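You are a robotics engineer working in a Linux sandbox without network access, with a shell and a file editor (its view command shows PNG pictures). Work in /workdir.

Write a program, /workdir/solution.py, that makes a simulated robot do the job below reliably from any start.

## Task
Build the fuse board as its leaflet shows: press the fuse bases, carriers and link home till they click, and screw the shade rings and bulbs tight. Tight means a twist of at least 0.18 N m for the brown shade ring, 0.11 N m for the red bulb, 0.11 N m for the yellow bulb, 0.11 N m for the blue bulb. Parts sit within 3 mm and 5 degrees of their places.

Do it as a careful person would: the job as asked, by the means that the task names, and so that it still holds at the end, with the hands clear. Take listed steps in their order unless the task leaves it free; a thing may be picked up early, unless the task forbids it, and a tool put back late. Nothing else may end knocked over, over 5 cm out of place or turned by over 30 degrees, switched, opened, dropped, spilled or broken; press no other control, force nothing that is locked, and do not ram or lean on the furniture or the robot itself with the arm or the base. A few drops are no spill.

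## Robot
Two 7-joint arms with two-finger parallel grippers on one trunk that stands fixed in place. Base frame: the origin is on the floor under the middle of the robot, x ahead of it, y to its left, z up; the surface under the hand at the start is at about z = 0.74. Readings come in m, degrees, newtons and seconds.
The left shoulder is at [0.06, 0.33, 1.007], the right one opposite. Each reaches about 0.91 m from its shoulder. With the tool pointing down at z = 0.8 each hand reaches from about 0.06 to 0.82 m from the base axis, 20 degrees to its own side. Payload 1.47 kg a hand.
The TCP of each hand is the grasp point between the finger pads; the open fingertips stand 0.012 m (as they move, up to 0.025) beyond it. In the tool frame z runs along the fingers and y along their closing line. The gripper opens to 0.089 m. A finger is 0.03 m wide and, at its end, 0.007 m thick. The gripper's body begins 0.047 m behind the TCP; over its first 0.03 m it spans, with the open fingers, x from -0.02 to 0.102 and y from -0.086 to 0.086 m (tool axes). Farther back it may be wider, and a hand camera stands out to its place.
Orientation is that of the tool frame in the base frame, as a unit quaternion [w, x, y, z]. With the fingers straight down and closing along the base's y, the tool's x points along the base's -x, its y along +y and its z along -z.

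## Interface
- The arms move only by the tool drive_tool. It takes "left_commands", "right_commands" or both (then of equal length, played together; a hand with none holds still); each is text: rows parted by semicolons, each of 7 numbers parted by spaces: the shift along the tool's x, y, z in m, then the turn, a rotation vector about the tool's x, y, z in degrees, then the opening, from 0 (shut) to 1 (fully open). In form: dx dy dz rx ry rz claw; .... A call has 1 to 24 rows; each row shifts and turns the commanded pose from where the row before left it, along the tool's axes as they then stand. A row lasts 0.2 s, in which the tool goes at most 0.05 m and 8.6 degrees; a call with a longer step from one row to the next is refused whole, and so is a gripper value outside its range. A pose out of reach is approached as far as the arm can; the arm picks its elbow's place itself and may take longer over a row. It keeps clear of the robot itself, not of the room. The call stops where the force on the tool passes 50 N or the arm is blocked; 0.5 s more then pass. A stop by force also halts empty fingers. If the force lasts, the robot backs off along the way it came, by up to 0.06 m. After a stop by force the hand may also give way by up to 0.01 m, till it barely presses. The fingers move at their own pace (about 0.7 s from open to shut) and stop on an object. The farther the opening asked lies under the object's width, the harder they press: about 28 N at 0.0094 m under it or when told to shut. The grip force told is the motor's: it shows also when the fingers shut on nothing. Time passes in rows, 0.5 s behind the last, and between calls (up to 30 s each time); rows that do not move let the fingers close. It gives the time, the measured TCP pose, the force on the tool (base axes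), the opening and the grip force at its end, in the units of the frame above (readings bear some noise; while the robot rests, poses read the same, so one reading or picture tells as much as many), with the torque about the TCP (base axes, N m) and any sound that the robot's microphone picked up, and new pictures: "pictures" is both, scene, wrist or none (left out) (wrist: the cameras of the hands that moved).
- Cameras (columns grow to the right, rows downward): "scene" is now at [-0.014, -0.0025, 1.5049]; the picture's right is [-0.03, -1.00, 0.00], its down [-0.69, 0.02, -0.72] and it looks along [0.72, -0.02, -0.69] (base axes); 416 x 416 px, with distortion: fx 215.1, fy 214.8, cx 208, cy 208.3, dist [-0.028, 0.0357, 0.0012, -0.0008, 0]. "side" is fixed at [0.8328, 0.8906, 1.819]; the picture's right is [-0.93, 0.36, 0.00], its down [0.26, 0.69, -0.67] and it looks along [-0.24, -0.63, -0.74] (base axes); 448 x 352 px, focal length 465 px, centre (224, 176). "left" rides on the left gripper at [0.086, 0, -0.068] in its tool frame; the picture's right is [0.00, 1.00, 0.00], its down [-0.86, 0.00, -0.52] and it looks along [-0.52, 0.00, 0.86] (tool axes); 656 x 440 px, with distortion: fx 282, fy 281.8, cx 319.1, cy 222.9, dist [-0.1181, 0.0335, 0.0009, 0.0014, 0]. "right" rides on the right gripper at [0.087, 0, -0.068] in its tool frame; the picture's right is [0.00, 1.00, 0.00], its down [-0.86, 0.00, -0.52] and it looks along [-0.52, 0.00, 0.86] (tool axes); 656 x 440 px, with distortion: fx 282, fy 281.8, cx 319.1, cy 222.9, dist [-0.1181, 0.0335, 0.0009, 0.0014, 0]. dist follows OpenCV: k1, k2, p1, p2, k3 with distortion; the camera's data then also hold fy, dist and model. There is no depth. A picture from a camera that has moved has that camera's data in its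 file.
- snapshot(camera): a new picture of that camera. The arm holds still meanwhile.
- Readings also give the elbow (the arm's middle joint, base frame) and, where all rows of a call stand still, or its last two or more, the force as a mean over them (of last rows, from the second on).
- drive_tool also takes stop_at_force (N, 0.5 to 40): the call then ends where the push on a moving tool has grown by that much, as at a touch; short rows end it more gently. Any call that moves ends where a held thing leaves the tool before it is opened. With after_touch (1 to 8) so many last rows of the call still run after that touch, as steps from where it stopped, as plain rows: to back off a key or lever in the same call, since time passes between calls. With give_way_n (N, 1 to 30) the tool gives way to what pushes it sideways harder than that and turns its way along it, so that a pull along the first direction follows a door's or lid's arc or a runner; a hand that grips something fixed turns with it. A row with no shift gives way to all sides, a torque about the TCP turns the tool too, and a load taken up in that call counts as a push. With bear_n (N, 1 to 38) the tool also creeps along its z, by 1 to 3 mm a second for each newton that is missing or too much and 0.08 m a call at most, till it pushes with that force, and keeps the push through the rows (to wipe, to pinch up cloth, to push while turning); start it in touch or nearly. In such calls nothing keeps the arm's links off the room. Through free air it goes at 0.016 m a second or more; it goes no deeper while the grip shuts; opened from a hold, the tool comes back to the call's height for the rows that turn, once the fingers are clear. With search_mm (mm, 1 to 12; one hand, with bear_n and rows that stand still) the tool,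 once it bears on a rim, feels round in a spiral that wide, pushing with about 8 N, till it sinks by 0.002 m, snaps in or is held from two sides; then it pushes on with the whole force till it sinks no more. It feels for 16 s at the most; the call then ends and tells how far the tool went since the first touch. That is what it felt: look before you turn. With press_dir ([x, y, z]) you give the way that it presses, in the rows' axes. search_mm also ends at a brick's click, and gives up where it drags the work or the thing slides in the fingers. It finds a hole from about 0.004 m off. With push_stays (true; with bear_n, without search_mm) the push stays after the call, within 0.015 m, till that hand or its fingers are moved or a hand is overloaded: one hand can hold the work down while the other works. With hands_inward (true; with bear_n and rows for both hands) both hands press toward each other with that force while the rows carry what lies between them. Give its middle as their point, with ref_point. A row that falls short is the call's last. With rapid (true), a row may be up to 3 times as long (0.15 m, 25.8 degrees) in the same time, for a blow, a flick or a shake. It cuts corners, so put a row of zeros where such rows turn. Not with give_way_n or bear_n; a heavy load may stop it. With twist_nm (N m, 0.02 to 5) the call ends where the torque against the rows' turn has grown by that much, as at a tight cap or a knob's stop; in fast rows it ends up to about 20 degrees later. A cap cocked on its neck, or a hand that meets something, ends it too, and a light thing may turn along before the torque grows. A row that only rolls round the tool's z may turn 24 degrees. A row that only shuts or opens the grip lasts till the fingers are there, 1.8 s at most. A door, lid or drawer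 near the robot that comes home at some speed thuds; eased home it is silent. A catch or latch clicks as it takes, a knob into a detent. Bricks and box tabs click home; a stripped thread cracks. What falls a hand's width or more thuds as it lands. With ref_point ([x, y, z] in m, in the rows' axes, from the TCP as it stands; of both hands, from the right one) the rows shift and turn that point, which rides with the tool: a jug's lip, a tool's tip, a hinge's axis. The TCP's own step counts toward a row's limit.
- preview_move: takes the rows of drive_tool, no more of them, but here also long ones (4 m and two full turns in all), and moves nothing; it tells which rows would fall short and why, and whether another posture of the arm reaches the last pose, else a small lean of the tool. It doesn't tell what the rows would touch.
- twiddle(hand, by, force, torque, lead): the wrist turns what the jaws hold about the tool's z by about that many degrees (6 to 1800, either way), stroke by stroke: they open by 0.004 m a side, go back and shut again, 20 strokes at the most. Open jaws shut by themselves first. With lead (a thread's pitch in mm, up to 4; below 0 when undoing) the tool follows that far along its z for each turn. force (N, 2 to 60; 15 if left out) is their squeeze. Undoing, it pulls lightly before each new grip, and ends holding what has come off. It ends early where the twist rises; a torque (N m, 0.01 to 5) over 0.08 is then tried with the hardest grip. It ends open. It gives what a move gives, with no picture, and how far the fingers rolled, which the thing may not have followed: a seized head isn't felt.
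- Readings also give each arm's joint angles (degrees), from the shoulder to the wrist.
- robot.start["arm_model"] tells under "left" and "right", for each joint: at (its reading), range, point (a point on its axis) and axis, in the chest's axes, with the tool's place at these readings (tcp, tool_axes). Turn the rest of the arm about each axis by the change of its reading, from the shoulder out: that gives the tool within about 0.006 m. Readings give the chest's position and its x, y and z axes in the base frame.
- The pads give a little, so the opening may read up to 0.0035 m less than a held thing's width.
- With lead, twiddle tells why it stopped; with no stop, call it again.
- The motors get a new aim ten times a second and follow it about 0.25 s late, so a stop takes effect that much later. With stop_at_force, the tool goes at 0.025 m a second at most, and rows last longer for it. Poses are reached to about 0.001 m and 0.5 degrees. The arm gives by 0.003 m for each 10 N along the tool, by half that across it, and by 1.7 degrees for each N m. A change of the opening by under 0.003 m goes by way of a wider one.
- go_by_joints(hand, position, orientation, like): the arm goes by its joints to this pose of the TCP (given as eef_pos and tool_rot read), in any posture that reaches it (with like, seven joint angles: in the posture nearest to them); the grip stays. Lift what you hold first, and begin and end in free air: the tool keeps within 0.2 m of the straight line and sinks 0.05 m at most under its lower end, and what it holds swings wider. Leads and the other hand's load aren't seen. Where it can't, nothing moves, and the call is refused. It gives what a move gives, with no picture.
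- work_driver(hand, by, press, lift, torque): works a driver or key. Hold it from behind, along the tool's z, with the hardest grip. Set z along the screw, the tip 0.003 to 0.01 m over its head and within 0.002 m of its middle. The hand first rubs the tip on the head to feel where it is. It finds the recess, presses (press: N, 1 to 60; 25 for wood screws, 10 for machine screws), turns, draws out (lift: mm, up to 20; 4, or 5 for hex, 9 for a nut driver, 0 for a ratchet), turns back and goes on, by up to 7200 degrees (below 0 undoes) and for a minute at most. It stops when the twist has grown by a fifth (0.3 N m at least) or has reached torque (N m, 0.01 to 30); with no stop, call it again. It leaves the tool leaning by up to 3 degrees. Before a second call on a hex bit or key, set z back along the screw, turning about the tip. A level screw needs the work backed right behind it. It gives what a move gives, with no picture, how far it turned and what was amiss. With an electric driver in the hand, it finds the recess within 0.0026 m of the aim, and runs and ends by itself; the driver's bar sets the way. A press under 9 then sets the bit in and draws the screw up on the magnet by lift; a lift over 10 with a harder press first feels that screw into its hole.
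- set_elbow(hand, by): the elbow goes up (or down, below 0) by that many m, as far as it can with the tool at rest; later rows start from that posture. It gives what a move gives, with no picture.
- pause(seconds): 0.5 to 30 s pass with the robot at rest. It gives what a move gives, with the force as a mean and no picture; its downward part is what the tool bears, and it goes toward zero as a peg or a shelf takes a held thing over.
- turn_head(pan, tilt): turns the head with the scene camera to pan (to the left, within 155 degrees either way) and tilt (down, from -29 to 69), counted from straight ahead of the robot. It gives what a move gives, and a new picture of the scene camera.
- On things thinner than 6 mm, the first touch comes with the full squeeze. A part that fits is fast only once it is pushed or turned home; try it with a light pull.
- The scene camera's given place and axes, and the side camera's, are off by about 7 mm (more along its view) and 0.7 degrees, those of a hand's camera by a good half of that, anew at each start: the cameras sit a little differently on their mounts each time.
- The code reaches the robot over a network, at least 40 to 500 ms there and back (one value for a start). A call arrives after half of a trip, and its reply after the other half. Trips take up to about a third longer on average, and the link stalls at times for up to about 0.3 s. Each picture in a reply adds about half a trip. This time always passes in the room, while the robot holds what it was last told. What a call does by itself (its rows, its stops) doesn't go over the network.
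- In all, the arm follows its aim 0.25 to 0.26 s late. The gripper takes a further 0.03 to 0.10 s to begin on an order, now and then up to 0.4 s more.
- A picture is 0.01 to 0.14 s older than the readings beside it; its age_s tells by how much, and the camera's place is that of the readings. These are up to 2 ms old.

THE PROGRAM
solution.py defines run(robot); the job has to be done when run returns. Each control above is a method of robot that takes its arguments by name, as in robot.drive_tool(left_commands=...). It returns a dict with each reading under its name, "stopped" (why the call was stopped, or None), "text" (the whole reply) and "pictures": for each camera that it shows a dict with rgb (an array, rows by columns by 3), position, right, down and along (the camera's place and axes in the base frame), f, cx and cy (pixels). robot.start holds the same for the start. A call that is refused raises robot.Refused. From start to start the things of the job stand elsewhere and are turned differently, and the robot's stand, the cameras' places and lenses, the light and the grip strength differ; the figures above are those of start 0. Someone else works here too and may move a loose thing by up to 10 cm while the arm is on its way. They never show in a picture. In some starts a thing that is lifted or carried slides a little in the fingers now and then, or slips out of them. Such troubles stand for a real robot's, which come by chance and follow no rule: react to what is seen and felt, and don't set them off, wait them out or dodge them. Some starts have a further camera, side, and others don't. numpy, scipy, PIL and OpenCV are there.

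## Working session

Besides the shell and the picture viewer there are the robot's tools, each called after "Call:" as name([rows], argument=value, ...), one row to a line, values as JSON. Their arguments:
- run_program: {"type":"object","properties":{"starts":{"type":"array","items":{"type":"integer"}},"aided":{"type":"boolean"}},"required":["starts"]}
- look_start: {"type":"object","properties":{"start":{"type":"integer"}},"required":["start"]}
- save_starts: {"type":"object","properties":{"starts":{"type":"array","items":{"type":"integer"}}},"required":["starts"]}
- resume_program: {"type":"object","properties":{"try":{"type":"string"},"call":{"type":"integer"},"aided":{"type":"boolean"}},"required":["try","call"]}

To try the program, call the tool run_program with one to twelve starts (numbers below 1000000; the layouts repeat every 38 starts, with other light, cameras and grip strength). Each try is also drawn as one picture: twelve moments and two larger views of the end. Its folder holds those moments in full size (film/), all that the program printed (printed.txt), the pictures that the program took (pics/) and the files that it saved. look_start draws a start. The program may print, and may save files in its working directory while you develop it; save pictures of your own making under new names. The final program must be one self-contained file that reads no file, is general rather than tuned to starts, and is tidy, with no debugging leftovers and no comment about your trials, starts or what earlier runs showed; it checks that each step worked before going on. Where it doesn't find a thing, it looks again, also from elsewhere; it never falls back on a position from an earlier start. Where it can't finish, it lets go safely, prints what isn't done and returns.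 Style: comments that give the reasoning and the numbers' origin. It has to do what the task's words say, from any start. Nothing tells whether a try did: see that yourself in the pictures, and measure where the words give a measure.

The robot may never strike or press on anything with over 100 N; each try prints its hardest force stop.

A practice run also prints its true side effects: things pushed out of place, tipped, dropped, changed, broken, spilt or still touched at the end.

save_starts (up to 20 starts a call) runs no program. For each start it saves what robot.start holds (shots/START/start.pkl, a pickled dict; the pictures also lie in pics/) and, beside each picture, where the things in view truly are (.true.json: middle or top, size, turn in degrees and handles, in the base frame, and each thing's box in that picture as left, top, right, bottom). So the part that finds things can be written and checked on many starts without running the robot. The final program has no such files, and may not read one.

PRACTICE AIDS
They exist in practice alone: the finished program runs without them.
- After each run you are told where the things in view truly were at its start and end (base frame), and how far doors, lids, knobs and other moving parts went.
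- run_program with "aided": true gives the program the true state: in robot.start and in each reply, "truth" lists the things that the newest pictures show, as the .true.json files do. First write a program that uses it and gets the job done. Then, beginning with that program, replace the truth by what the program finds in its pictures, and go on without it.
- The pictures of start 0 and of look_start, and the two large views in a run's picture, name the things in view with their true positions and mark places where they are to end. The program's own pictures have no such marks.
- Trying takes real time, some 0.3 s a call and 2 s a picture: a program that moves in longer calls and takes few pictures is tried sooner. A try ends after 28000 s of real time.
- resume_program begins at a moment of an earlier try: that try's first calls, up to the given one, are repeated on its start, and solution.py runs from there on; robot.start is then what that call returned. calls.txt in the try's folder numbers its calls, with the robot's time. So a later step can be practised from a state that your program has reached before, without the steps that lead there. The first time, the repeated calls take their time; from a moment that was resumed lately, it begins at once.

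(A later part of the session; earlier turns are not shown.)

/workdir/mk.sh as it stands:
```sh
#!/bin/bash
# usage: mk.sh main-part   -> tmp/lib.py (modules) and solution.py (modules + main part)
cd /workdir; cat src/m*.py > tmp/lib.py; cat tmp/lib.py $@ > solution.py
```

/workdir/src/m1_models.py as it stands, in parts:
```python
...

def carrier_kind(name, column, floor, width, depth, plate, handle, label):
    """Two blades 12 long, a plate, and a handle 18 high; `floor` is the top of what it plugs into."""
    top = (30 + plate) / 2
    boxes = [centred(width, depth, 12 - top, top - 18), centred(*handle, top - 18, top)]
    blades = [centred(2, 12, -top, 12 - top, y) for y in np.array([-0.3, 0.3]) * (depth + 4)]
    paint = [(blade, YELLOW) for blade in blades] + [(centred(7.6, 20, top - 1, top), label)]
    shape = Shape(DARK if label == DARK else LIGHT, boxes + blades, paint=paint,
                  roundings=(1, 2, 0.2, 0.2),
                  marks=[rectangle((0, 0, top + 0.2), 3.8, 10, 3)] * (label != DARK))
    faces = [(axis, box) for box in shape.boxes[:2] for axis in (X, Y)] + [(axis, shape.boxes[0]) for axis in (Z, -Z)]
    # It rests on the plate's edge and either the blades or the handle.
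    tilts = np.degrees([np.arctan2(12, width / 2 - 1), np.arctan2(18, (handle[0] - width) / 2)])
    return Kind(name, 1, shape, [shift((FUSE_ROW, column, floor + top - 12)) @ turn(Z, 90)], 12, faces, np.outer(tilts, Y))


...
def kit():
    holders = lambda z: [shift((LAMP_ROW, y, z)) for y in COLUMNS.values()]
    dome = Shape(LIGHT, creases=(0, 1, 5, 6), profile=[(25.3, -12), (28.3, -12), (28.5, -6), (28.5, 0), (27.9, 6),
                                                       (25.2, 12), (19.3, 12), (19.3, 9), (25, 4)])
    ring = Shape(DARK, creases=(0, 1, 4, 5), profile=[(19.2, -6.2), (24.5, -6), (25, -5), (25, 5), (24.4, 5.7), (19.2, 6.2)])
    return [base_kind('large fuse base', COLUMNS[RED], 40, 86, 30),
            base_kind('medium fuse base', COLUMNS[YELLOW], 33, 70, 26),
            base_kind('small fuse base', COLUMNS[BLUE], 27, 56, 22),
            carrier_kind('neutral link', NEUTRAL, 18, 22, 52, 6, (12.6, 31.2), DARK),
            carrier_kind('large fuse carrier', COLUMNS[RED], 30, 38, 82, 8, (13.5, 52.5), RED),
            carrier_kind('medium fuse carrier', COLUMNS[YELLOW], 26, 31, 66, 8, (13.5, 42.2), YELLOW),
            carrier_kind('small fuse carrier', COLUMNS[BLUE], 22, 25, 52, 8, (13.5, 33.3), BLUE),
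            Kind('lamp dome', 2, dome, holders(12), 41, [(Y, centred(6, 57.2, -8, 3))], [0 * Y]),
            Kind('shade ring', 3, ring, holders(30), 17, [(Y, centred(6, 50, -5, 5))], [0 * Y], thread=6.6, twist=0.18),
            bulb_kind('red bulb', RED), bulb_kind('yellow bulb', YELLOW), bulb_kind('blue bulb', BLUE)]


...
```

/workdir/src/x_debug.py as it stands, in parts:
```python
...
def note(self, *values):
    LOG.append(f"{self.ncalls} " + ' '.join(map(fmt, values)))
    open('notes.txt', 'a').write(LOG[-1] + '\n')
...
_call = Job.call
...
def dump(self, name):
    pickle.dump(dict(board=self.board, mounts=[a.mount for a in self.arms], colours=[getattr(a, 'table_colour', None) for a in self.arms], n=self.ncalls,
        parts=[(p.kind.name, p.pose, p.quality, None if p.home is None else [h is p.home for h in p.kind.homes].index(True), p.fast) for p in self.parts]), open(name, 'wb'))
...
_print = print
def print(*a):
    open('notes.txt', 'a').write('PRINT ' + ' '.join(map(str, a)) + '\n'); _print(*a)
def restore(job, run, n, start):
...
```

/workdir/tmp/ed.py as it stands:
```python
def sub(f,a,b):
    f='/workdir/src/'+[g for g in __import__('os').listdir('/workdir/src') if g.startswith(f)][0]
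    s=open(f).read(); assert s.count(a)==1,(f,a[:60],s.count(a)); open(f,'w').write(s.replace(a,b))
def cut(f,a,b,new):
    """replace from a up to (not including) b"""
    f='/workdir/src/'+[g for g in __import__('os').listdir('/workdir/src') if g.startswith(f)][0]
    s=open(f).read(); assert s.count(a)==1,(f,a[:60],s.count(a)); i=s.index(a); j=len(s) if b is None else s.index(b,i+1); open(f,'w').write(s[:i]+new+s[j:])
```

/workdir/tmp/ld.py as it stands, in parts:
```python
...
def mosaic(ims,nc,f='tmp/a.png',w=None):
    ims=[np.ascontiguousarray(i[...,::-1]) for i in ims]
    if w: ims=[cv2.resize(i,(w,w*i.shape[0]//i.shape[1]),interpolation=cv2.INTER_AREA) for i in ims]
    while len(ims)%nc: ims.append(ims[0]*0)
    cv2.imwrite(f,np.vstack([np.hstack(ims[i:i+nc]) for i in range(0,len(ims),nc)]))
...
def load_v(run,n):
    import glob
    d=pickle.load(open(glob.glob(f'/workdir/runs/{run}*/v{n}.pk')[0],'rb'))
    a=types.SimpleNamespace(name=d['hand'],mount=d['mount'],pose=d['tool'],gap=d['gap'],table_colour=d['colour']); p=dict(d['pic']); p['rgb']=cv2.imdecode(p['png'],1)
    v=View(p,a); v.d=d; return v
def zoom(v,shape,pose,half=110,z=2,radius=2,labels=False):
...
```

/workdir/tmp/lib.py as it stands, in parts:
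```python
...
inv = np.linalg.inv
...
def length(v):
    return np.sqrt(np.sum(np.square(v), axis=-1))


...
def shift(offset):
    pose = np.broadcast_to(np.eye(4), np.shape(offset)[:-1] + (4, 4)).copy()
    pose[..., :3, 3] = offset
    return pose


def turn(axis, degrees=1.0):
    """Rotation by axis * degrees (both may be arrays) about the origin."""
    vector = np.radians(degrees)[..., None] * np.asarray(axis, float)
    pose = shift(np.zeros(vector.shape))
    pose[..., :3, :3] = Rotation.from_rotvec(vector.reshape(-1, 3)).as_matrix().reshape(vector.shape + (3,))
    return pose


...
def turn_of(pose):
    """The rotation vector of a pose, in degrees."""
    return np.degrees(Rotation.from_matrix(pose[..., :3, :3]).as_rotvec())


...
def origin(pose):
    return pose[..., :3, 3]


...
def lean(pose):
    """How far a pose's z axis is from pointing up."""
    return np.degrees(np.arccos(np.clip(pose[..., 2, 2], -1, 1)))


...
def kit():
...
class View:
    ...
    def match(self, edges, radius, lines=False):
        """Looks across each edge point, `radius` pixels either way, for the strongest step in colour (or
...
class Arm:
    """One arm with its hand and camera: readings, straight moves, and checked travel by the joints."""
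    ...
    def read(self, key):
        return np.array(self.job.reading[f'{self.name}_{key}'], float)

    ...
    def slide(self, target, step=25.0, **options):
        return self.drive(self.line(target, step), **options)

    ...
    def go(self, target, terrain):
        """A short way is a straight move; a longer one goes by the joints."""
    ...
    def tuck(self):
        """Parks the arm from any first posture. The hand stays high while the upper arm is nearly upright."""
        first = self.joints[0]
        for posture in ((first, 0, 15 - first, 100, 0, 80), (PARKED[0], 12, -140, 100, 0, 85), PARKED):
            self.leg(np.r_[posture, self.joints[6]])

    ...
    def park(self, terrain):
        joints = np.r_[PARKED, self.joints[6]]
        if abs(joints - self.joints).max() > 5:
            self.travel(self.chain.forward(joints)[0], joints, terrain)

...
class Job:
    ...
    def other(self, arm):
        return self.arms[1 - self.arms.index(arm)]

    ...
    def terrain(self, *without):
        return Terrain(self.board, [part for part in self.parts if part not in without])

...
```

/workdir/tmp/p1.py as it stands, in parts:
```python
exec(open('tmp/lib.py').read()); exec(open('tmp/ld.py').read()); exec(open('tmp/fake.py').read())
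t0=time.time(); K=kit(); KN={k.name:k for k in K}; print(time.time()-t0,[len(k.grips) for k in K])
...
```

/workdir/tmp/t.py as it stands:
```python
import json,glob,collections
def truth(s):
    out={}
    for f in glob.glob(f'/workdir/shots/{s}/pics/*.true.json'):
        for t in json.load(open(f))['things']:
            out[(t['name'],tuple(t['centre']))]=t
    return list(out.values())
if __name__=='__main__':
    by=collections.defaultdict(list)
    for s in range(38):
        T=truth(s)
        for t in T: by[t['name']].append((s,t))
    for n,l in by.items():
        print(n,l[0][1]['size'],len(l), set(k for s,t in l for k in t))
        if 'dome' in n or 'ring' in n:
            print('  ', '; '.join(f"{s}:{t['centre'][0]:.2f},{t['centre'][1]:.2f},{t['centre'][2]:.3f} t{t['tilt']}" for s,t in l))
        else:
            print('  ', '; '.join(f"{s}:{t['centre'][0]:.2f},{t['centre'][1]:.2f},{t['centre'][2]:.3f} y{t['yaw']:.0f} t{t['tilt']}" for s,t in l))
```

Call:
run_program(starts=[0,3,5,6], aided=true)

```text
start 0: the program ran to its end; ended at 480 s after 289 calls; force stops 0; side effects: neutral link is still touched; picture: runs/017_start0/film.png
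truly, at the start (base frame, m): cream lamp dome middle [0.548, -0.21, 0.764], turned 90.0 degrees; cream lamp dome middle [0.62, -0.446, 0.752], turned 136.0 degrees; cream lamp dome middle [0.466, -0.328, 0.758], turned -65.0 degrees; large fuse base middle [0.542, 0.322, 0.767], turned -87.0 degrees; large fuse carrier middle [0.657, 0.268, 0.768], turned 157.0 degrees; brown shade ring middle [0.407, -0.103, 0.746], turned -6.0 degrees; red bulb middle [0.792, -0.141, 0.789], turned 171.0 degrees; medium fuse base middle [0.464, 0.079, 0.76], turned -111.0 degrees; medium fuse carrier middle [0.681, 0.39, 0.766], turned 91.0 degrees; brown shade ring middle [0.719, -0.447, 0.746], turned -38.0 degrees; yellow bulb middle [0.573, -0.295, 0.789], turned 54.0 degrees; small fuse base middle [0.546, 0.38, 0.763], turned 87.0 degrees; small fuse carrier middle [0.777, 0.377, 0.764], turned -100.0 degrees; brown shade ring middle [0.617, -0.226, 0.758], turned -89.0 degrees; blue bulb middle [0.798, -0.241, 0.789], turned 164.0 degrees; black neutral link middle [0.593, 0.261, 0.763], turned 65.0 degrees
truly, at the end (base frame, m): cream lamp dome middle [0.548, -0.21, 0.764], turned 90.0 degrees; cream lamp dome middle [0.62, -0.446, 0.752], turned 136.0 degrees; cream lamp dome middle [0.466, -0.328, 0.758], turned -65.0 degrees; large fuse base middle [0.588, 0.11, 0.797], turned -90.0 degrees; large fuse carrier middle [0.59, 0.112, 0.828], turned -89.0 degrees; brown shade ring middle [0.407, -0.103, 0.746], turned -6.0 degrees; red bulb middle [0.792, -0.141, 0.789], turned 171.0 degrees; medium fuse base middle [0.464, 0.079, 0.76], turned -111.0 degrees; medium fuse carrier middle [0.405, 0.138, 0.755], turned -124.0 degrees; brown shade ring middle [0.719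, -0.447, 0.746], turned -38.0 degrees; yellow bulb middle [0.573, -0.295, 0.789], turned 54.0 degrees; small fuse base middle [0.588, -0.064, 0.793], turned 90.0 degrees; small fuse carrier middle [0.777, 0.377, 0.764], turned -100.0 degrees; brown shade ring middle [0.617, -0.226, 0.758], turned -89.0 degrees; blue bulb middle [0.798, -0.241, 0.789], turned 164.0 degrees; black neutral link middle [0.445, 0.246, 1.067], turned -169.0 degrees
TROUBLE the fingers did not get hold of the neutral link
REPLAN the neutral link has slid too far in the fingers
TROUBLE the left arm was stopped: stopped (left hand): the held thing left the tool; the commanded pose is now the measured one
TROUBLE the medium fuse carrier is not where it was
REPLAN the right arm refused a move
REPLAN the right arm refused a move
REPLAN the right arm refused a move
REPLAN the right arm refused a move
TROUBLE the left arm refused a move
fast 2 calls 268 cpu 86 sim 465.5

start 3: the program ran to its end; ended at 308 s after 233 calls; force stops 0; side effects: none; picture: runs/017_start3/film.png
truly, at the start (base frame, m): cream lamp dome middle [0.511, -0.169, 0.752], turned 139.0 degrees; cream lamp dome middle [0.6, -0.448, 0.752], turned 75.0 degrees; cream lamp dome middle [0.516, -0.055, 0.758], turned -136.0 degrees; large fuse base middle [0.508, 0.219, 0.761], turned -158.0 degrees; large fuse carrier middle [0.811, 0.276, 0.773], turned -101.0 degrees; brown shade ring middle [0.67, -0.306, 0.758], turned -179.0 degrees; red bulb middle [0.721, -0.425, 0.777], turned -65.0 degrees; medium fuse base middle [0.522, 0.09, 0.753], turned -179.0 degrees; medium fuse carrier middle [0.792, 0.357, 0.771], turned 22.0 degrees; brown shade ring middle [0.539, -0.277, 0.757], turned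 -4.0 degrees; yellow bulb middle [0.52, -0.35, 0.777], turned 52.0 degrees; small fuse base middle [0.511, 0.339, 0.757], turned 68.0 degrees; small fuse carrier middle [0.602, 0.267, 0.764], turned -107.0 degrees; brown shade ring middle [0.824, -0.466, 0.746], turned -118.0 degrees; blue bulb middle [0.845, -0.031, 0.789], turned 98.0 degrees; black neutral link middle [0.695, 0.343, 0.763], turned 39.0 degrees
truly, at the end (base frame, m): cream lamp dome middle [0.511, -0.169, 0.752], turned 139.0 degrees; cream lamp dome middle [0.6, -0.448, 0.752], turned 75.0 degrees; cream lamp dome middle [0.516, -0.055, 0.758], turned -136.0 degrees; large fuse base middle [0.638, 0.11, 0.797], turned -90.0 degrees; large fuse carrier middle [0.811, 0.276, 0.773], turned -101.0 degrees; brown shade ring middle [0.67, -0.306, 0.758], turned -179.0 degrees; red bulb middle [0.721, -0.425, 0.777], turned -65.0 degrees; medium fuse base middle [0.638, 0.023, 0.795], turned 90.0 degrees; medium fuse carrier middle [0.792, 0.357, 0.771], turned 22.0 degrees; brown shade ring middle [0.539, -0.277, 0.757], turned -4.0 degrees; yellow bulb middle [0.52, -0.35, 0.777], turned 52.0 degrees; small fuse base middle [0.638, -0.064, 0.793], turned -90.0 degrees; small fuse carrier middle [0.602, 0.267, 0.764], turned -107.0 degrees; brown shade ring middle [0.824, -0.466, 0.746], turned -118.0 degrees; blue bulb middle [0.845, -0.031, 0.789], turned 98.0 degrees; black neutral link middle [0.434, 0.154, 0.752], turned 149.0 degrees
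TROUBLE the right arm refused a move
TROUBLE no clear way for the right arm
TROUBLE the fingers did not get hold of the neutral link
d of the neutral link

During handling of the above exception, another exception occurred:

Traceback (most recent call last):
  File "solution.py", line 1569, in run
    job.build()
    ~~~~~~~~~^^
  File "solution.py", line 1512, in build
    self.look_again(move.part)
    ~~~~~~~~~~~~~~~^^^^^^^^^^^
  File "solution.py", line 1284, in look_again
    views = self.look_at(self.nearest_arm(spot), [spot], [(-90, 0, 260), (0, 90, 260), (40, 0, 270), (0, -90, 260)])
  File "solution.py", line 1248, in look_at
    self.other(arm).park(terrain)
    ~~~~~~~~~~~~~~~~~~~~^^^^^^^^^
  File "solution.py", line 1030, in park
    self.travel(self.chain.forward(joints)[0], joints, terrain)
    ~~~~~~~~~~~^^^^^^^^^^^^^^^^^^^^^^^^^^^^^^^^^^^^^^^^^^^^^^^^
  File "solution.py", line 968, in travel
    raise Trouble(f'no clear way for the {self.name} arm')
<run_path>.Trouble: no clear way for the right arm

fast 3 calls 230 cpu 31 sim 307.6

start 5: the program ran to its end; ended at 945 s after 694 calls; force stops 0; side effects: none; picture: runs/017_start5/film.png
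truly, at the start (base frame, m): cream lamp dome middle [0.521, -0.205, 0.764], turned 82.0 degrees; cream lamp dome middle [0.461, -0.118, 0.752], turned 17.0 degrees; cream lamp dome middle [0.587, -0.38, 0.764], turned 170.0 degrees; large fuse base middle [0.562, 0.301, 0.767], turned 95.0 degrees; large fuse carrier middle [0.461, 0.031, 0.759], turned 11.0 degrees; brown shade ring middle [0.785, 0.062, 0.758], turned -7.0 degrees; red bulb middle [0.477, -0.357, 0.777], turned 157.0 degrees; medium fuse base middle [0.563, 0.22, 0.765], turned -90.0 degrees; medium fuse carrier middle [0.461, 0.269, 0.759], turned -136.0 degrees; brown shade ring middle [0.612, -0.221, 0.758], turned 116.0 degrees; yellow bulb middle [0.76, -0.424, 0.777], turned 177.0 degrees; small fuse base middle [0.563, 0.355, 0.763], turned -90.0 degrees; small fuse carrier middle [0.462, 0.183, 0.752], turned 173.0 degrees; brown shade ring middle [0.711, -0.2, 0.758], turned 90.0 degrees; blue bulb middle [0.448, -0.274, 0.777], turned -162.0 degrees; black neutral link middle [0.787, 0.336, 0.763], turned -39.0 degrees
truly, at the end (base frame, m): cream lamp dome middle [0.687, 0.023, 0.794], turned 96.0 degrees; cream lamp dome middle [0.688, 0.11, 0.794], turned -175.0 degrees; cream lamp dome middle [0.687, -0.064, 0.794], turned 176.0 degrees; large fuse base middle [0.587, 0.109, 0.797], turned 90.0 degrees; large fuse carrier middle [0.461, 0.031, 0.759], turned 11.0 degrees; brown shade ring middle [0.785, 0.062, 0.758], turned -7.0 degrees; red bulb middle [0.477, -0.357, 0.777], turned 157.0 degrees; medium fuse base middle [0.587, 0.022, 0.795], turned 90.0 degrees; medium fuse carrier middle [0.461, 0.269, 0.759], turned -136.0 degrees; brown shade ring middle [0.612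, -0.221, 0.758], turned 116.0 degrees; yellow bulb middle [0.76, -0.424, 0.777], turned 177.0 degrees; small fuse base middle [0.587, -0.065, 0.793], turned -90.0 degrees; small fuse carrier middle [0.462, 0.183, 0.752], turned 173.0 degrees; brown shade ring middle [0.687, 0.109, 0.817], turned 59.0 degrees; blue bulb middle [0.448, -0.274, 0.777], turned -162.0 degrees; black neutral link middle [0.374, 0.125, 0.751], turned 0.0 degrees
TROUBLE the fingers did not get hold of the neutral link
TROUBLE the neutral link is not where it was
TROUBLE no clear way for the right arm
TROUBLE the fingers did not get hold of the neutral link
TROUBLE the fingers did not get hold of the neutral link
TROUBLE the fingers did not get hold of the neutral link
TROUBLE the fingers did not get hold of the neutral link
TROUBLE the fingers did not get hold of the neutral link
TROUBLE the fingers did not get hold of the neutral link
TROUBLE the fingers did not get hold of the neutral link
TROUBLE the fingers did not get hold of the neutral link
REPLAN no clear way for the right arm
REPLAN no clear way for the right arm
REPLAN no clear way for the right arm
)
    ~~~~~~~~~~~~~~^^^^^^
  File "solution.py", line 1492, in carry_out
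    arm = self.screw(part)
  File "solution.py", line 1455, in screw
    arm.drive(poses[:max(done, 1)][::-1])
    ~~~~~~~~~^^^^^^^^^^^^^^^^^^^^^^^^^^^^
  File "solution.py", line 903, in drive
    reply = self.job.call('drive_tool', **{f'{self.name}_commands': text}, **options)
  File "solution.py", line 1584, in call2
    reply = _call2(self, name, **kw); self.truth = reply.get('truth'); return reply
  File "solution.py", line 1529, in call
    reply = _call(self, name, **kw)
  File "solution.py", line 1206, in call
    reply = getattr(self.robot, name)(**arguments)
    return self._answer()
           ~~~~~~~~~~~~^^
Refused: row 1 steps farther than a row can; nothing moved

fast 6 calls 693 cpu 83 sim 944.9

start 6: the program ran to its end; ended at 980 s after 555 calls; force stops 0; side effects: none; picture: runs/017_start6/film.png
truly, at the start (base frame, m): cream lamp dome middle [0.449, -0.128, 0.752], turned -95.0 degrees; cream lamp dome middle [0.639, -0.364, 0.759], turned 103.0 degrees; cream lamp dome middle [0.728, -0.369, 0.758], turned 43.0 degrees; large fuse base middle [0.534, 0.288, 0.767], turned 79.0 degrees; large fuse carrier middle [0.665, 0.338, 0.769], turned -156.0 degrees; brown shade ring middle [0.654, -0.151, 0.758], turned 169.0 degrees; red bulb middle [0.763, -0.23, 0.792], turned 90.0 degrees; medium fuse base middle [0.474, 0.057, 0.761], turned -138.0 degrees; medium fuse carrier middle [0.465, 0.39, 0.759], turned -33.0 degrees; brown shade ring middle [0.649, -0.269, 0.758], turned 0.0 degrees; yellow bulb middle [0.779, -0.068, 0.789], turned 15.0 degrees; small fuse base middle [0.538, 0.382, 0.763], turned -2.0 degrees; small fuse carrier middle [0.785, 0.052, 0.771], turned -53.0 degrees; brown shade ring middle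 [0.351, -0.295, 0.746], turned 164.0 degrees; blue bulb middle [0.505, -0.242, 0.789], turned 113.0 degrees; black neutral link middle [0.787, 0.234, 0.763], turned 144.0 degrees
truly, at the end (base frame, m): cream lamp dome middle [0.689, 0.16, 0.794], turned -113.0 degrees; cream lamp dome middle [0.686, 0.076, 0.814], turned -136.0 degrees; cream lamp dome middle [0.689, -0.014, 0.794], turned 93.0 degrees; large fuse base middle [0.588, 0.16, 0.797], turned 90.0 degrees; large fuse carrier middle [0.589, 0.16, 0.819], turned -90.0 degrees; brown shade ring middle [0.688, 0.16, 0.817], turned 136.0 degrees; red bulb middle [0.763, -0.23, 0.792], turned 90.0 degrees; medium fuse base middle [0.588, 0.073, 0.795], turned 90.0 degrees; medium fuse carrier middle [0.589, 0.073, 0.815], turned -90.0 degrees; brown shade ring middle [0.649, -0.269, 0.758], turned 0.0 degrees; yellow bulb middle [0.779, -0.068, 0.789], turned 15.0 degrees; small fuse base middle [0.589, -0.014, 0.793], turned -90.0 degrees; small fuse carrier middle [0.589, -0.014, 0.811], turned -90.0 degrees; brown shade ring middle [0.351, -0.295, 0.746], turned 164.0 degrees; blue bulb middle [0.505, -0.242, 0.789], turned 113.0 degrees; black neutral link middle [0.588, -0.073, 0.807], turned -90.0 degrees
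TROUBLE the fingers did not get hold of the neutral link
TROUBLE the neutral link is not where it was
TROUBLE the neutral link is not where it was
)
    ~~~~~~~~~~~~~~^^^^^^
  File "solution.py", line 1492, in carry_out
    arm = self.screw(part)
  File "solution.py", line 1455, in screw
    arm.drive(poses[:max(done, 1)][::-1])
    ~~~~~~~~~^^^^^^^^^^^^^^^^^^^^^^^^^^^^
  File "solution.py", line 903, in drive
    reply = self.job.call('drive_tool', **{f'{self.name}_commands': text}, **options)
  File "solution.py", line 1584, in call2
    reply = _call2(self, name, **kw); self.truth = reply.get('truth'); return reply
  File "solution.py", line 1529, in call
    reply = _call(self, name, **kw)
  File "solution.py", line 1206, in call
    reply = getattr(self.robot, name)(**arguments)
    return self._answer()
           ~~~~~~~~~~~~^^
Refused: row 1 steps farther than a row can; nothing moved

fast 9 calls 552 cpu 55 sim 979.3
```

```bash
cd /workdir; cat runs/017_start0/notes.txt | cut -c1-200 | head -150
```

```text
80 move large fuse base left 40.00 0.00 0.00 False 0.04
84 confirm 0.85 (0.33 0.09)
90 gap 0.20
94 grip 0.77 [-0.17  0.01  0.34] [ 0.   -0.36  0.01]
99 lowered [ 0.64 -0.01  1.57] [0.2 0.3 0.1]
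100 pressed [ 0.44 -0.11  0.37] [-8.4  2.9 16.2] [-7.64  2.17 14.93] 1
107 board 0.98 [ 0.04 -0.12  0.  ] 0.03
107 seat 0.85 [-0.02  0.    0.06] 0.61
107 move small fuse base left 56.00 0.00 0.00 False 0.01
113 confirm 0.74 (0.47 0.60)
119 gap 0.10
124 grip 0.73 [-0.58  0.07  0.42] [ 0.02  3.78 -0.02]
127 lowered [-0.03  0.84  1.75] [0.3 0.3 0.8]
128 pressed [ 0.07  1.04 -0.05] [-9.2  7.  16.5] [-6.9   6.07 15.36] 1
133 board 0.88 [-0.14  0.46  0.  ] 0.04
133 seat 0.86 [-0.    0.04  0.22] 0.61
133 move neutral link left 31.20 4.32 100.00 True 12.66
137 confirm 0.55 (0.83 0.52)
140 gap 2.80
PRINT TROUBLE the fingers did not get hold of the neutral link
154 move neutral link left 6.00 13.91 90.00 True 12.88
159 confirm 0.78 (0.93 0.29)
165 gap 0.10
171 grip 0.76 [-0.59 -0.01 -4.03] [  0.   -18.46  -0.  ]
PRINT REPLAN the neutral link has slid too far in the fingers
173 STOP go_by_joints stopped (left hand): the held thing left the tool; the commanded pose is now the measured one
PRINT TROUBLE the left arm was stopped: stopped (left hand): the held thing left the tool; the commanded pose is now the measured one
185 move large fuse carrier left 52.50 22.90 10.00 False 1.78
189 confirm 0.81 (1.14 0.95)
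195 gap 0.50
200 grip 0.82 [0.89 0.   3.73] [  0.   -22.34   0.  ]
204 grip 0.61 [ 0.14  0.   -0.01] [-0.   -0.59  0.  ]
209 lowered [-0.37  0.29  9.25] [-1.   0.5  0.2]
210 searched [ 2.53 -0.81  9.15] 0
211 pressed [ 2.83 -1.01  8.85] [-4.   4.3 16.4] [-3.89  4.14 16.33] 0
216 board 0.86 [ 0.4  -0.72  0.  ] -0.02
216 seat 0.51 [-0.01  0.02 -4.97] 1.54
216 move medium fuse carrier left 66.00 6.07 120.00 True 15.30
220 confirm 0.89 (0.27 0.10)
224 gap 0.10
228 grip 0.67 [-0.06  0.04 -0.02] [-0.    0.27  0.01]
233 down [-0.75  0.63  0.48]
235 move medium fuse carrier left 66.00 25.92 90.00 True 10.29
239 confirm 0.39 (3.51 6.20)
PRINT TROUBLE the medium fuse carrier is not where it was
251 move neutral link right 52.00 3.93 100.00 True 10.33
256 confirm 0.66 (0.50 0.57)
262 gap -0.10
PRINT REPLAN the right arm refused a move
PRINT REPLAN the right arm refused a move
PRINT REPLAN the right arm refused a move
PRINT REPLAN the right arm refused a move
268 move neutral link right 52.00 3.90 100.00 True 8.72
PRINT TROUBLE the left arm refused a move
PRINT fast 2 calls 268 cpu 86 sim 465.5
```

```bash
cd /workdir; sed -i "s/; _print(\*a)$//" src/x_debug.py; cat runs/017_start6/notes.txt | grep -v -E '^(  |Trace)|board|seat' | cut -c1-150 | sed 's/  */ /g' | tail -n +16; echo; cat runs/017_start5/notes.txt | grep -v -E '^(  |Trace)|board|seat' | sed 's/  */ /g' | cut -c1-150 | tail -n +16 | head -22
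```

```text
143 confirm 0.81 (0.36 0.57)
149 gap 0.20
154 grip 0.79 [-2.27 -0.01 1.1 ] [-0. 3.89 -0. ]
157 grip 0.83 [-0.02 -0.02 0.01] [-0.01 -0.02 0. ]
162 lowered [0.62 0.07 1.34] [0.6 0.3 0.9]
163 pressed [ 0.82 0.77 -0.26] [-8.8 4.1 17.8] [-7.58 4.56 15.44] 1
168 move neutral link left 6.00 11.59 90.00 True 14.45
172 confirm 0.64 (0.95 0.51)
178 gap -6.00
PRINT TROUBLE the fingers did not get hold of the neutral link
192 move neutral link left 6.00 15.56 90.00 True 14.26
196 confirm 0.65 (0.93 0.07)
202 gap 1.00
208 grip 0.54 [-8.28 -0.05 -1.48] [-0.01 16.33 -0.01]
211 grip 0.64 [-9.33 -0.05 -4.37] [ -0.01 -13.98 -0.01]
214 grip 0.61 [-0.04 -0.02 -0.03] [-0. 0.01 -0. ]
219 down [ 0.17 -0.62 4.46]
221 move neutral link left 12.60 50.19 0.00 False 2.40
226 confirm 0.19 (5.73 1.90)
PRINT TROUBLE the neutral link is not where it was
238 move neutral link left 52.00 3.65 100.00 True 10.12
242 confirm 0.76 (1.92 0.65)
248 gap 0.20
253 grip 0.69 [-0.05 -0.03 -0.18] [-0. -0.6 0.01]
258 down [ 1.47 -0.31 -2.62]
260 move neutral link left 12.60 50.19 0.00 False 2.40
266 confirm 0.26 (4.77 0.23)
PRINT TROUBLE the neutral link is not where it was
278 move neutral link left 52.00 3.73 100.00 True 10.06
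282 confirm 0.75 (0.69 0.10)
288 gap 0.00
293 grip 0.76 [ 0.21 -0.01 0.35] [-0.01 -0.44 0.01]
298 down [ 1.15 -0.36 -1.39]
300 move neutral link left 12.60 50.19 0.00 False 2.40
306 confirm 0.53 (1.85 0.29)
312 gap 0.90
318 grip 0.61 [-10.09 -0.02 6.09] [ -0.01 -21.65 -0.01]
321 grip 0.74 [ 0.16 -0.02 0.06] [-0.01 -0.02 -0. ]
326 lowered [-1.63 0.25 10.36] [ 0.7 -0.5 0.1]
327 STOP drive_tool stopped in row 2 (left hand): it sank and bears again, or is held from two sides; the commanded pose is now the measured one
327 searched [-11.83 1.95 2.16] 0
328 pressed [-9.33 0.65 -1.14] [-1.7 2.8 15.7] [-3.74 3.07 14.44] 0
333 move large fuse carrier left 13.50 37.00 10.00 False 1.71
337 confirm 0.91 (1.03 0.93)
343 gap 0.70
349 grip 0.95 [-0.17 0. -0.37] [-0.01 -0.06 0.01]
354 lowered [ 0.4 1.34 11.97] [-0.4 0.3 -0.1]
355 STOP drive_tool stopped in row 2 (left hand): it sank and bears again, or is held from two sides; the commanded pose is now the measured one
355 searched [-1.6 -0.56 0.47] 1
356 pressed [-0.9 -0.36 -0.23] [-7.9 1.3 17.7] [-6.85 1.11 15.89] 1
361 move medium fuse carrier left 13.50 0.00 0.00 False 0.02
365 confirm 0.88 (0.79 0.36)
371 gap 0.50
377 grip 0.65 [ 0.24 0.01 -0.13] [ 0. -0.05 0. ]
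382 lowered [0.43 0.03 6.03] [ 1.4 -0.4 -2.6]
383 pressed [ 0.73 0.03 -0.47] [-8.6 3.8 16.5] [-7.23 2.6 13.35] 1
389 move small fuse carrier left 33.30 17.78 20.00 False 3.58
394 confirm 0.80 (0.45 0.29)
400 gap 1.40
406 grip 0.86 [-0.23 -0.03 -0.25] [-0.01 -0.44 -0. ]
411 lowered [0.93 0.16 7.34] [1.1 2. 0.7]
412 pressed [ 1.83 0.36 -1.06] [-7.1 3.6 18.8] [-3.74 2.69 13. ] 1
417 move lamp dome left 57.20 0.00 0.00 False 0.00
421 confirm 0.81 (0.39 0.06)
427 gap -0.20
433 grip 0.65 [0.41 0. 0.32] [0. 0.06 0. ]
437 lowered [0.46 0.59 0.65] [ 0.3 -0.1 0.7]
443 move lamp dome right 57.20 4.55 20.00 False 1.40
450 confirm 0.90 (0.42 0.07)
456 gap -1.30
462 grip 0.49 [-0.66 0.02 -1.04] [ 0.01 0.08 -0. ]
468 lowered [ 0.78 -0.43 6.64] [ 0.6 0. -0.5]
469 searched [ 1.08 2.17 -1.16] 0
476 move lamp dome right 57.20 15.85 30.00 False 1.91
481 confirm 0.95 (0.72 0.02)
487 gap -1.60
493 grip 0.58 [-0.74 -0.02 -0.62] [0.01 0.18 0. ]
499 lowered [-0.61 0.25 2.96] [ 2.5 0.8 -0.1]
504 move shade ring left 50.00 20.00 20.00 False 2.70
510 confirm 0.70 (0.48 0.01)
516 gap -1.80
522 grip 0.70 [ 0.96 -0.02 0.72] [ 0. -0.4 0. ]
527 lowered [-0.5 -0.2 1.45] [-0.5 1.1 -0.2]
528 start 11 False -0.03 [ 4.6 -2.4 -4.2]
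530 strokes left 21 0.00
551 twists 149.99 -0.00 [0.09 0.06 0.08 0.08 0.06 0.05 0.07 0.1 0.11 0.09 0.09 0.1 ]
PRINT )
Refused: row 1 steps farther than a row can; nothing moved

PRINT fast 9 calls 552 cpu 55 sim 979.3

134 pressed [-0.04 -0.3 0.56] [-8.8 3.3 17.5] [-8.68 3.55 15.68] 1
139 move small fuse base left 56.00 0.00 0.00 False 0.01
143 confirm 0.73 (0.35 0.33)
149 gap 0.20
154 grip 0.64 [0.23 0.05 0.44] [-0.01 0.04 0.01]
159 lowered [0.38 0.39 8.11] [-0.5 0.1 0.1]
160 STOP drive_tool stopped in row 2 (left hand): it sank and bears again, or is held from two sides; the commanded pose is now the measured one
160 searched [-0.12 0.99 0.21] 1
161 pressed [0.08 0.99 0.11] [-10.5 4.6 19.1] [-8.27 5.28 15.74] 1
166 move neutral link left 6.00 13.21 90.00 True 14.59
170 confirm 0.72 (1.14 0.09)
176 gap -4.00
PRINT TROUBLE the fingers did not get hold of the neutral link
190 move neutral link left 6.00 15.04 90.00 True 14.63
194 confirm 0.72 (0.64 0.27)
200 gap 0.90
205 grip 0.68 [-10.03 0.03 7.32] [ 0.01 -24.67 -0.01]
208 grip 0.63 [-0.02 0.02 -0. ] [ 0.01 0.01 -0.01]
213 down [0.4 0.64 1.19]
215 move neutral link right 12.60 50.19 0.00 False 2.40
222 confirm 0.31 (3.48 1.18)
PRINT TROUBLE the neutral link is not where it was
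```

```bash
cd /workdir; cat > tmp/q2.py <<'E'
exec(open('tmp/lib.py').read()); exec(open('tmp/ld.py').read())
K={k.name:k for k in kit()}; ims=[]
for a in sys.argv[1:]:
    run,n,*nm=a.split(':'); v=load_v(run,n); d=v.d
    if d['held']: k=K[d['held'][0]]; pose=v.tool@inv(d['held'][1])
    else:
        ahead=origin(v.tool@shift(65*Z)); name,pose,_=min(d['parts'],key=lambda p:length(origin(p[1])-ahead)); k=K[name]
    im=zoom(v,k.shape,pose,110,2); cv2.putText(im,a,(4,16),0,0.55,(255,255,0),1); ims.append(im)
    if d['truth']:
        t=min([t for t in d['truth'] if t['name'].endswith(k.name)],key=lambda t:length(1000*np.array(t['centre'])-origin(pose)),default=None)
        if t: print(a,k.name,'true-exp (tool axes)',(1000*np.array(t['centre'])-origin(pose))@v.tool[:3,:3],'tilt',t['tilt'],'exp',lean(pose).round())
mosaic(ims,3)
E
python3 tmp/q2.py 017_start0:{189,200,171} 017_start6:{208,306,318,450,462,468} 2>&1 | tail -12;  python3 tmp/q2.py 017_start0:{189,200,171} 017_start6:{208,306,318,450,462,493} | tail -1
```

```text
017_start0:171 neutral link true-exp (tool axes) [ 0.81 -0.45  0.24] tilt 51 exp 50.0
017_start6:208 neutral link true-exp (tool axes) [ 0.6   3.21 -0.64] tilt 69 exp 50.0
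017_start6:306 neutral link true-exp (tool axes) [-1.57  1.11 -0.12] tilt 49 exp 50.0
017_start6:318 neutral link true-exp (tool axes) [-0.06  0.56  1.51] tilt 1 exp 0.0
017_start6:450 lamp dome true-exp (tool axes) [-0.44  0.37  1.03] tilt 15 exp 15.0
017_start6:462 lamp dome true-exp (tool axes) [-0.51  0.42 -0.97] tilt 2 exp 0.0
Traceback (most recent call last):
  File "/workdir/tmp/q2.py", line 4, in <module>
    run,n,*nm=a.split(':'); v=load_v(run,n); d=v.d
                              ~~~~~~^^^^^^^
  File "<string>", line 33, in load_v
IndexError: list index out of range
017_start6:493 lamp dome true-exp (tool axes) [-1.21  0.03 -0.38] tilt 2 exp 0.0
```

View /workdir/tmp/a.png

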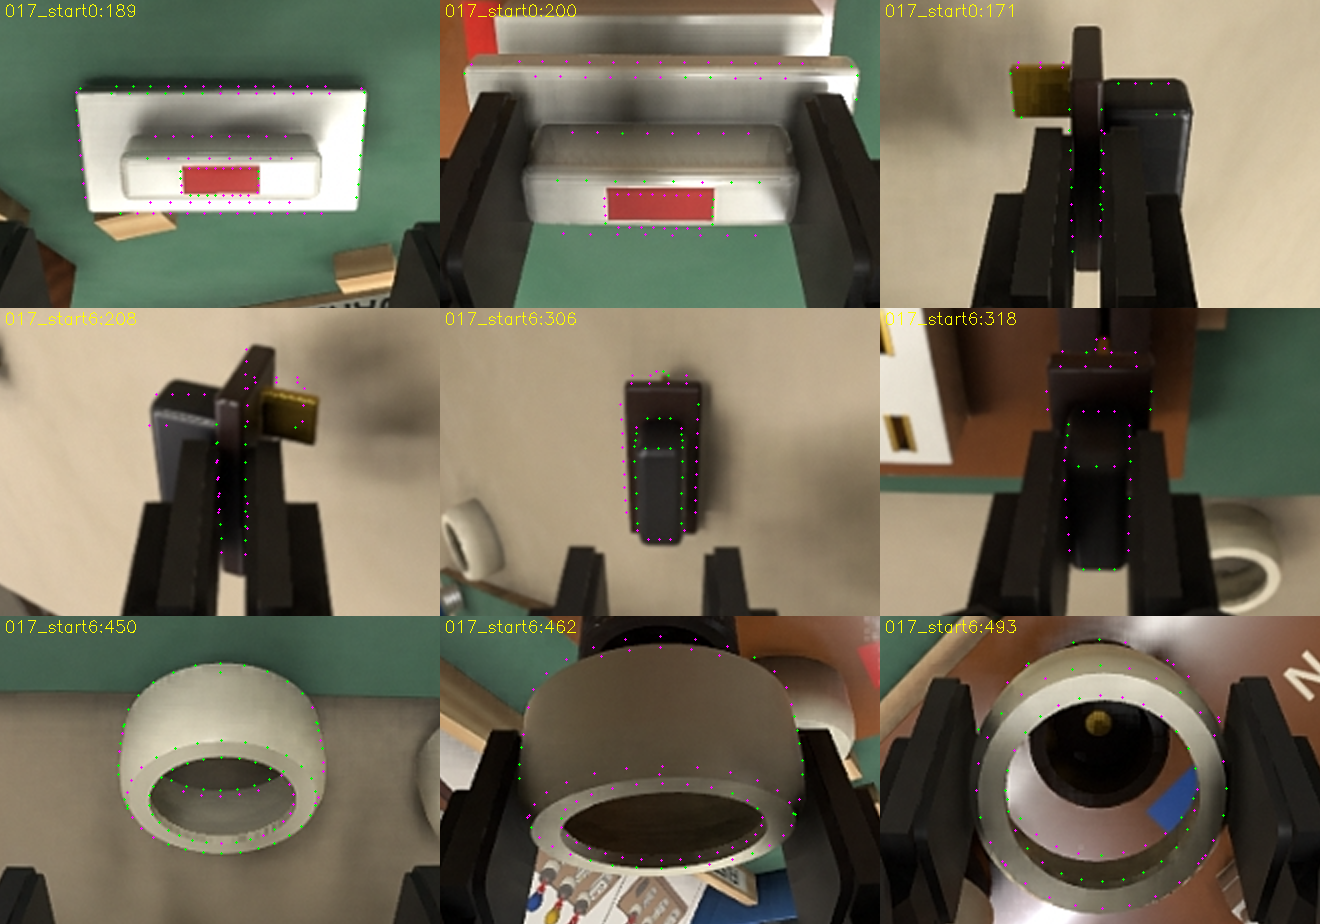

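```bash
cd /workdir; python3 - <<'E'
exec(open('/workdir/tmp/ed.py').read())
s=open('/workdir/src/m1_models.py').read()
s=s.replace("def carrier_kind(name, column, floor, width, depth, plate, handle, label):","def carrier_kind(name, column, floor, width, depth, plate, label):")
s=s.replace("    top = (30 + plate) / 2\n","    top, handle = (30 + plate) / 2, (14, 0.65 * depth)\n")
for h in ('(12.6, 31.2), ','(13.5, 52.5), ','(13.5, 42.2), ','(13.5, 33.3), '): s=s.replace(h,'')
open('/workdir/src/m1_models.py','w').write(s)
sub('x_debug',"    reply = _call(self, name, **kw)\n","""    try:
        reply = _call(self, name, **kw)
    except self.robot.Refused as e:
        self.note('REFUSED', name, str(e)[:200]); raise
""")
open('/workdir/src/x_debug.py','a').write('''_drive = Arm.drive
def drive(self, poses, *a, **k):
    p0 = self.pose; r = _drive(self, poses, *a, **k)
    open('replies.txt', 'a').write(f"      way {origin(poses[-1]) - origin(p0)} n {len(poses)} err {origin(self.pose) - origin(poses[-1])} {turn_of(self.pose @ inv(poses[-1]))} F {self.read('wrist_force')} T {self.read('torque')} gap {self.gap:.1f}\\n")
    return r
Arm.drive = drive
''')
E
cat > src/x_track.py <<'E'
def run(robot):
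    job = Job(robot); job.board = shift((633, 5, 782)); ter = job.terrain()
    for arm in job.arms: arm.tuck()
    for arm, y in zip(job.arms, (100, -60)):
        job.other(arm).park(ter)
        for yaw in (0, 90):
            goal = shift((588, y, 870)) @ turn(Z, yaw) @ turn(Y, 180)
            arm.go(shift(30 * Z) @ goal, ter)
            out = [origin(arm.pose - shift(30 * Z) @ goal)]
            for h in (15, 15, 15, 13, 12, 12, 11, 5, 0, 0, 0, 15, 15, 12, 0):
                arm.slide(shift(h * Z) @ goal, 2); out.append(origin(arm.pose - shift(h * Z) @ goal))
            _print(np.array(out).T.round(1))
E
./mk.sh src/x_debug.py src/x_track.py
cat > tmp/c1.py <<'E'
exec(open('tmp/lib.py').read()); exec(open('tmp/ld.py').read())
import glob,re
K={k.name:k for k in kit()}
D=[]
for run in glob.glob('runs/017_start*'):
    for l in open(run+'/notes.txt'):
        m=re.match(r'(\d+) (confirm|grip) ',l)
        if not m: continue
        v=load_v(run[5:],m[1]); d=v.d
        if d['held']: name=d['held'][0]; pose=v.tool@inv(d['held'][1])
        else: name,pose,_=min(d['parts'],key=lambda p:length(origin(p[1])-origin(v.tool@shift(65*Z))))
        t=min([t for t in d['truth'] if t['name'].endswith(name)],key=lambda t:length(1000*np.array(t['centre'])-origin(pose)),default=None)
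        ok=t is None or (length(1000*np.array(t['centre'])-origin(pose))<2.2 and abs(t['tilt']-lean(pose))<3)
        if ok and (t or m[2]=='confirm'): D.append((run[5:],m[1],name,pose,m[2]))
pickle.dump(D,open('tmp/close.pk','wb')); print(len(D),[(n,sum(d[2]==n for d in D)) for n in K])
E
python3 tmp/c1.py
```

```text
79 [('large fuse base', 8), ('medium fuse base', 6), ('small fuse base', 8), ('neutral link', 33), ('large fuse carrier', 3), ('medium fuse carrier', 4), ('small fuse carrier', 2), ('lamp dome', 12), ('shade ring', 3), ('red bulb', 0), ('yellow bulb', 0), ('blue bulb', 0)]
```

Call:
run_program(starts=[0], aided=true)

```text
start 0: the program crashed; ended at 16 s after 6 calls; force stops 0; side effects: none; picture: runs/018_start0/film.png
truly, at the start (base frame, m): cream lamp dome middle [0.548, -0.21, 0.764], turned 90.0 degrees; cream lamp dome middle [0.62, -0.446, 0.752], turned 136.0 degrees; cream lamp dome middle [0.466, -0.328, 0.758], turned -65.0 degrees; large fuse base middle [0.542, 0.322, 0.767], turned -87.0 degrees; large fuse carrier middle [0.657, 0.268, 0.768], turned 157.0 degrees; brown shade ring middle [0.407, -0.103, 0.746], turned -6.0 degrees; red bulb middle [0.792, -0.141, 0.789], turned 171.0 degrees; medium fuse base middle [0.464, 0.079, 0.76], turned -111.0 degrees; medium fuse carrier middle [0.681, 0.39, 0.766], turned 91.0 degrees; brown shade ring middle [0.719, -0.447, 0.746], turned -38.0 degrees; yellow bulb middle [0.573, -0.295, 0.789], turned 54.0 degrees; small fuse base middle [0.546, 0.38, 0.763], turned 87.0 degrees; small fuse carrier middle [0.777, 0.377, 0.764], turned -100.0 degrees; brown shade ring middle [0.617, -0.226, 0.758], turned -89.0 degrees; blue bulb middle [0.798, -0.241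, 0.789], turned 164.0 degrees; black neutral link middle [0.593, 0.261, 0.763], turned 65.0 degrees
truly, at the end (base frame, m): cream lamp dome middle [0.548, -0.21, 0.764], turned 90.0 degrees; cream lamp dome middle [0.62, -0.446, 0.752], turned 136.0 degrees; cream lamp dome middle [0.466, -0.328, 0.758], turned -65.0 degrees; large fuse base middle [0.542, 0.322, 0.767], turned -87.0 degrees; large fuse carrier middle [0.657, 0.268, 0.768], turned 157.0 degrees; brown shade ring middle [0.407, -0.103, 0.746], turned -6.0 degrees; red bulb middle [0.792, -0.141, 0.789], turned 171.0 degrees; medium fuse base middle [0.464, 0.079, 0.76], turned -111.0 degrees; medium fuse carrier middle [0.681, 0.39, 0.766], turned 91.0 degrees; brown shade ring middle [0.719, -0.447, 0.746], turned -38.0 degrees; yellow bulb middle [0.573, -0.295, 0.789], turned 54.0 degrees; small fuse base middle [0.546, 0.38, 0.763], turned 87.0 degrees; small fuse carrier middle [0.777, 0.377, 0.764], turned -100.0 degrees; brown shade ring middle [0.617, -0.226, 0.758], turned -89.0 degrees; blue bulb middle [0.798, -0.241, 0.789], turned 164.0 degrees; black neutral link middle [0.593, 0.261, 0.763], turned 65.0 degrees
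Traceback (most recent call last):
  File "solution.py", line 1602, in run
    arm.go(shift(30 * Z) @ goal, ter)
    ~~~~~~^^^^^^^^^^^^^^^^^^^^^^^^^^^
  File "solution.py", line 977, in go
    raise Trouble(f'out of the {self.name} arm\'s reach')
<run_path>.Trouble: out of the left arm's reach
```

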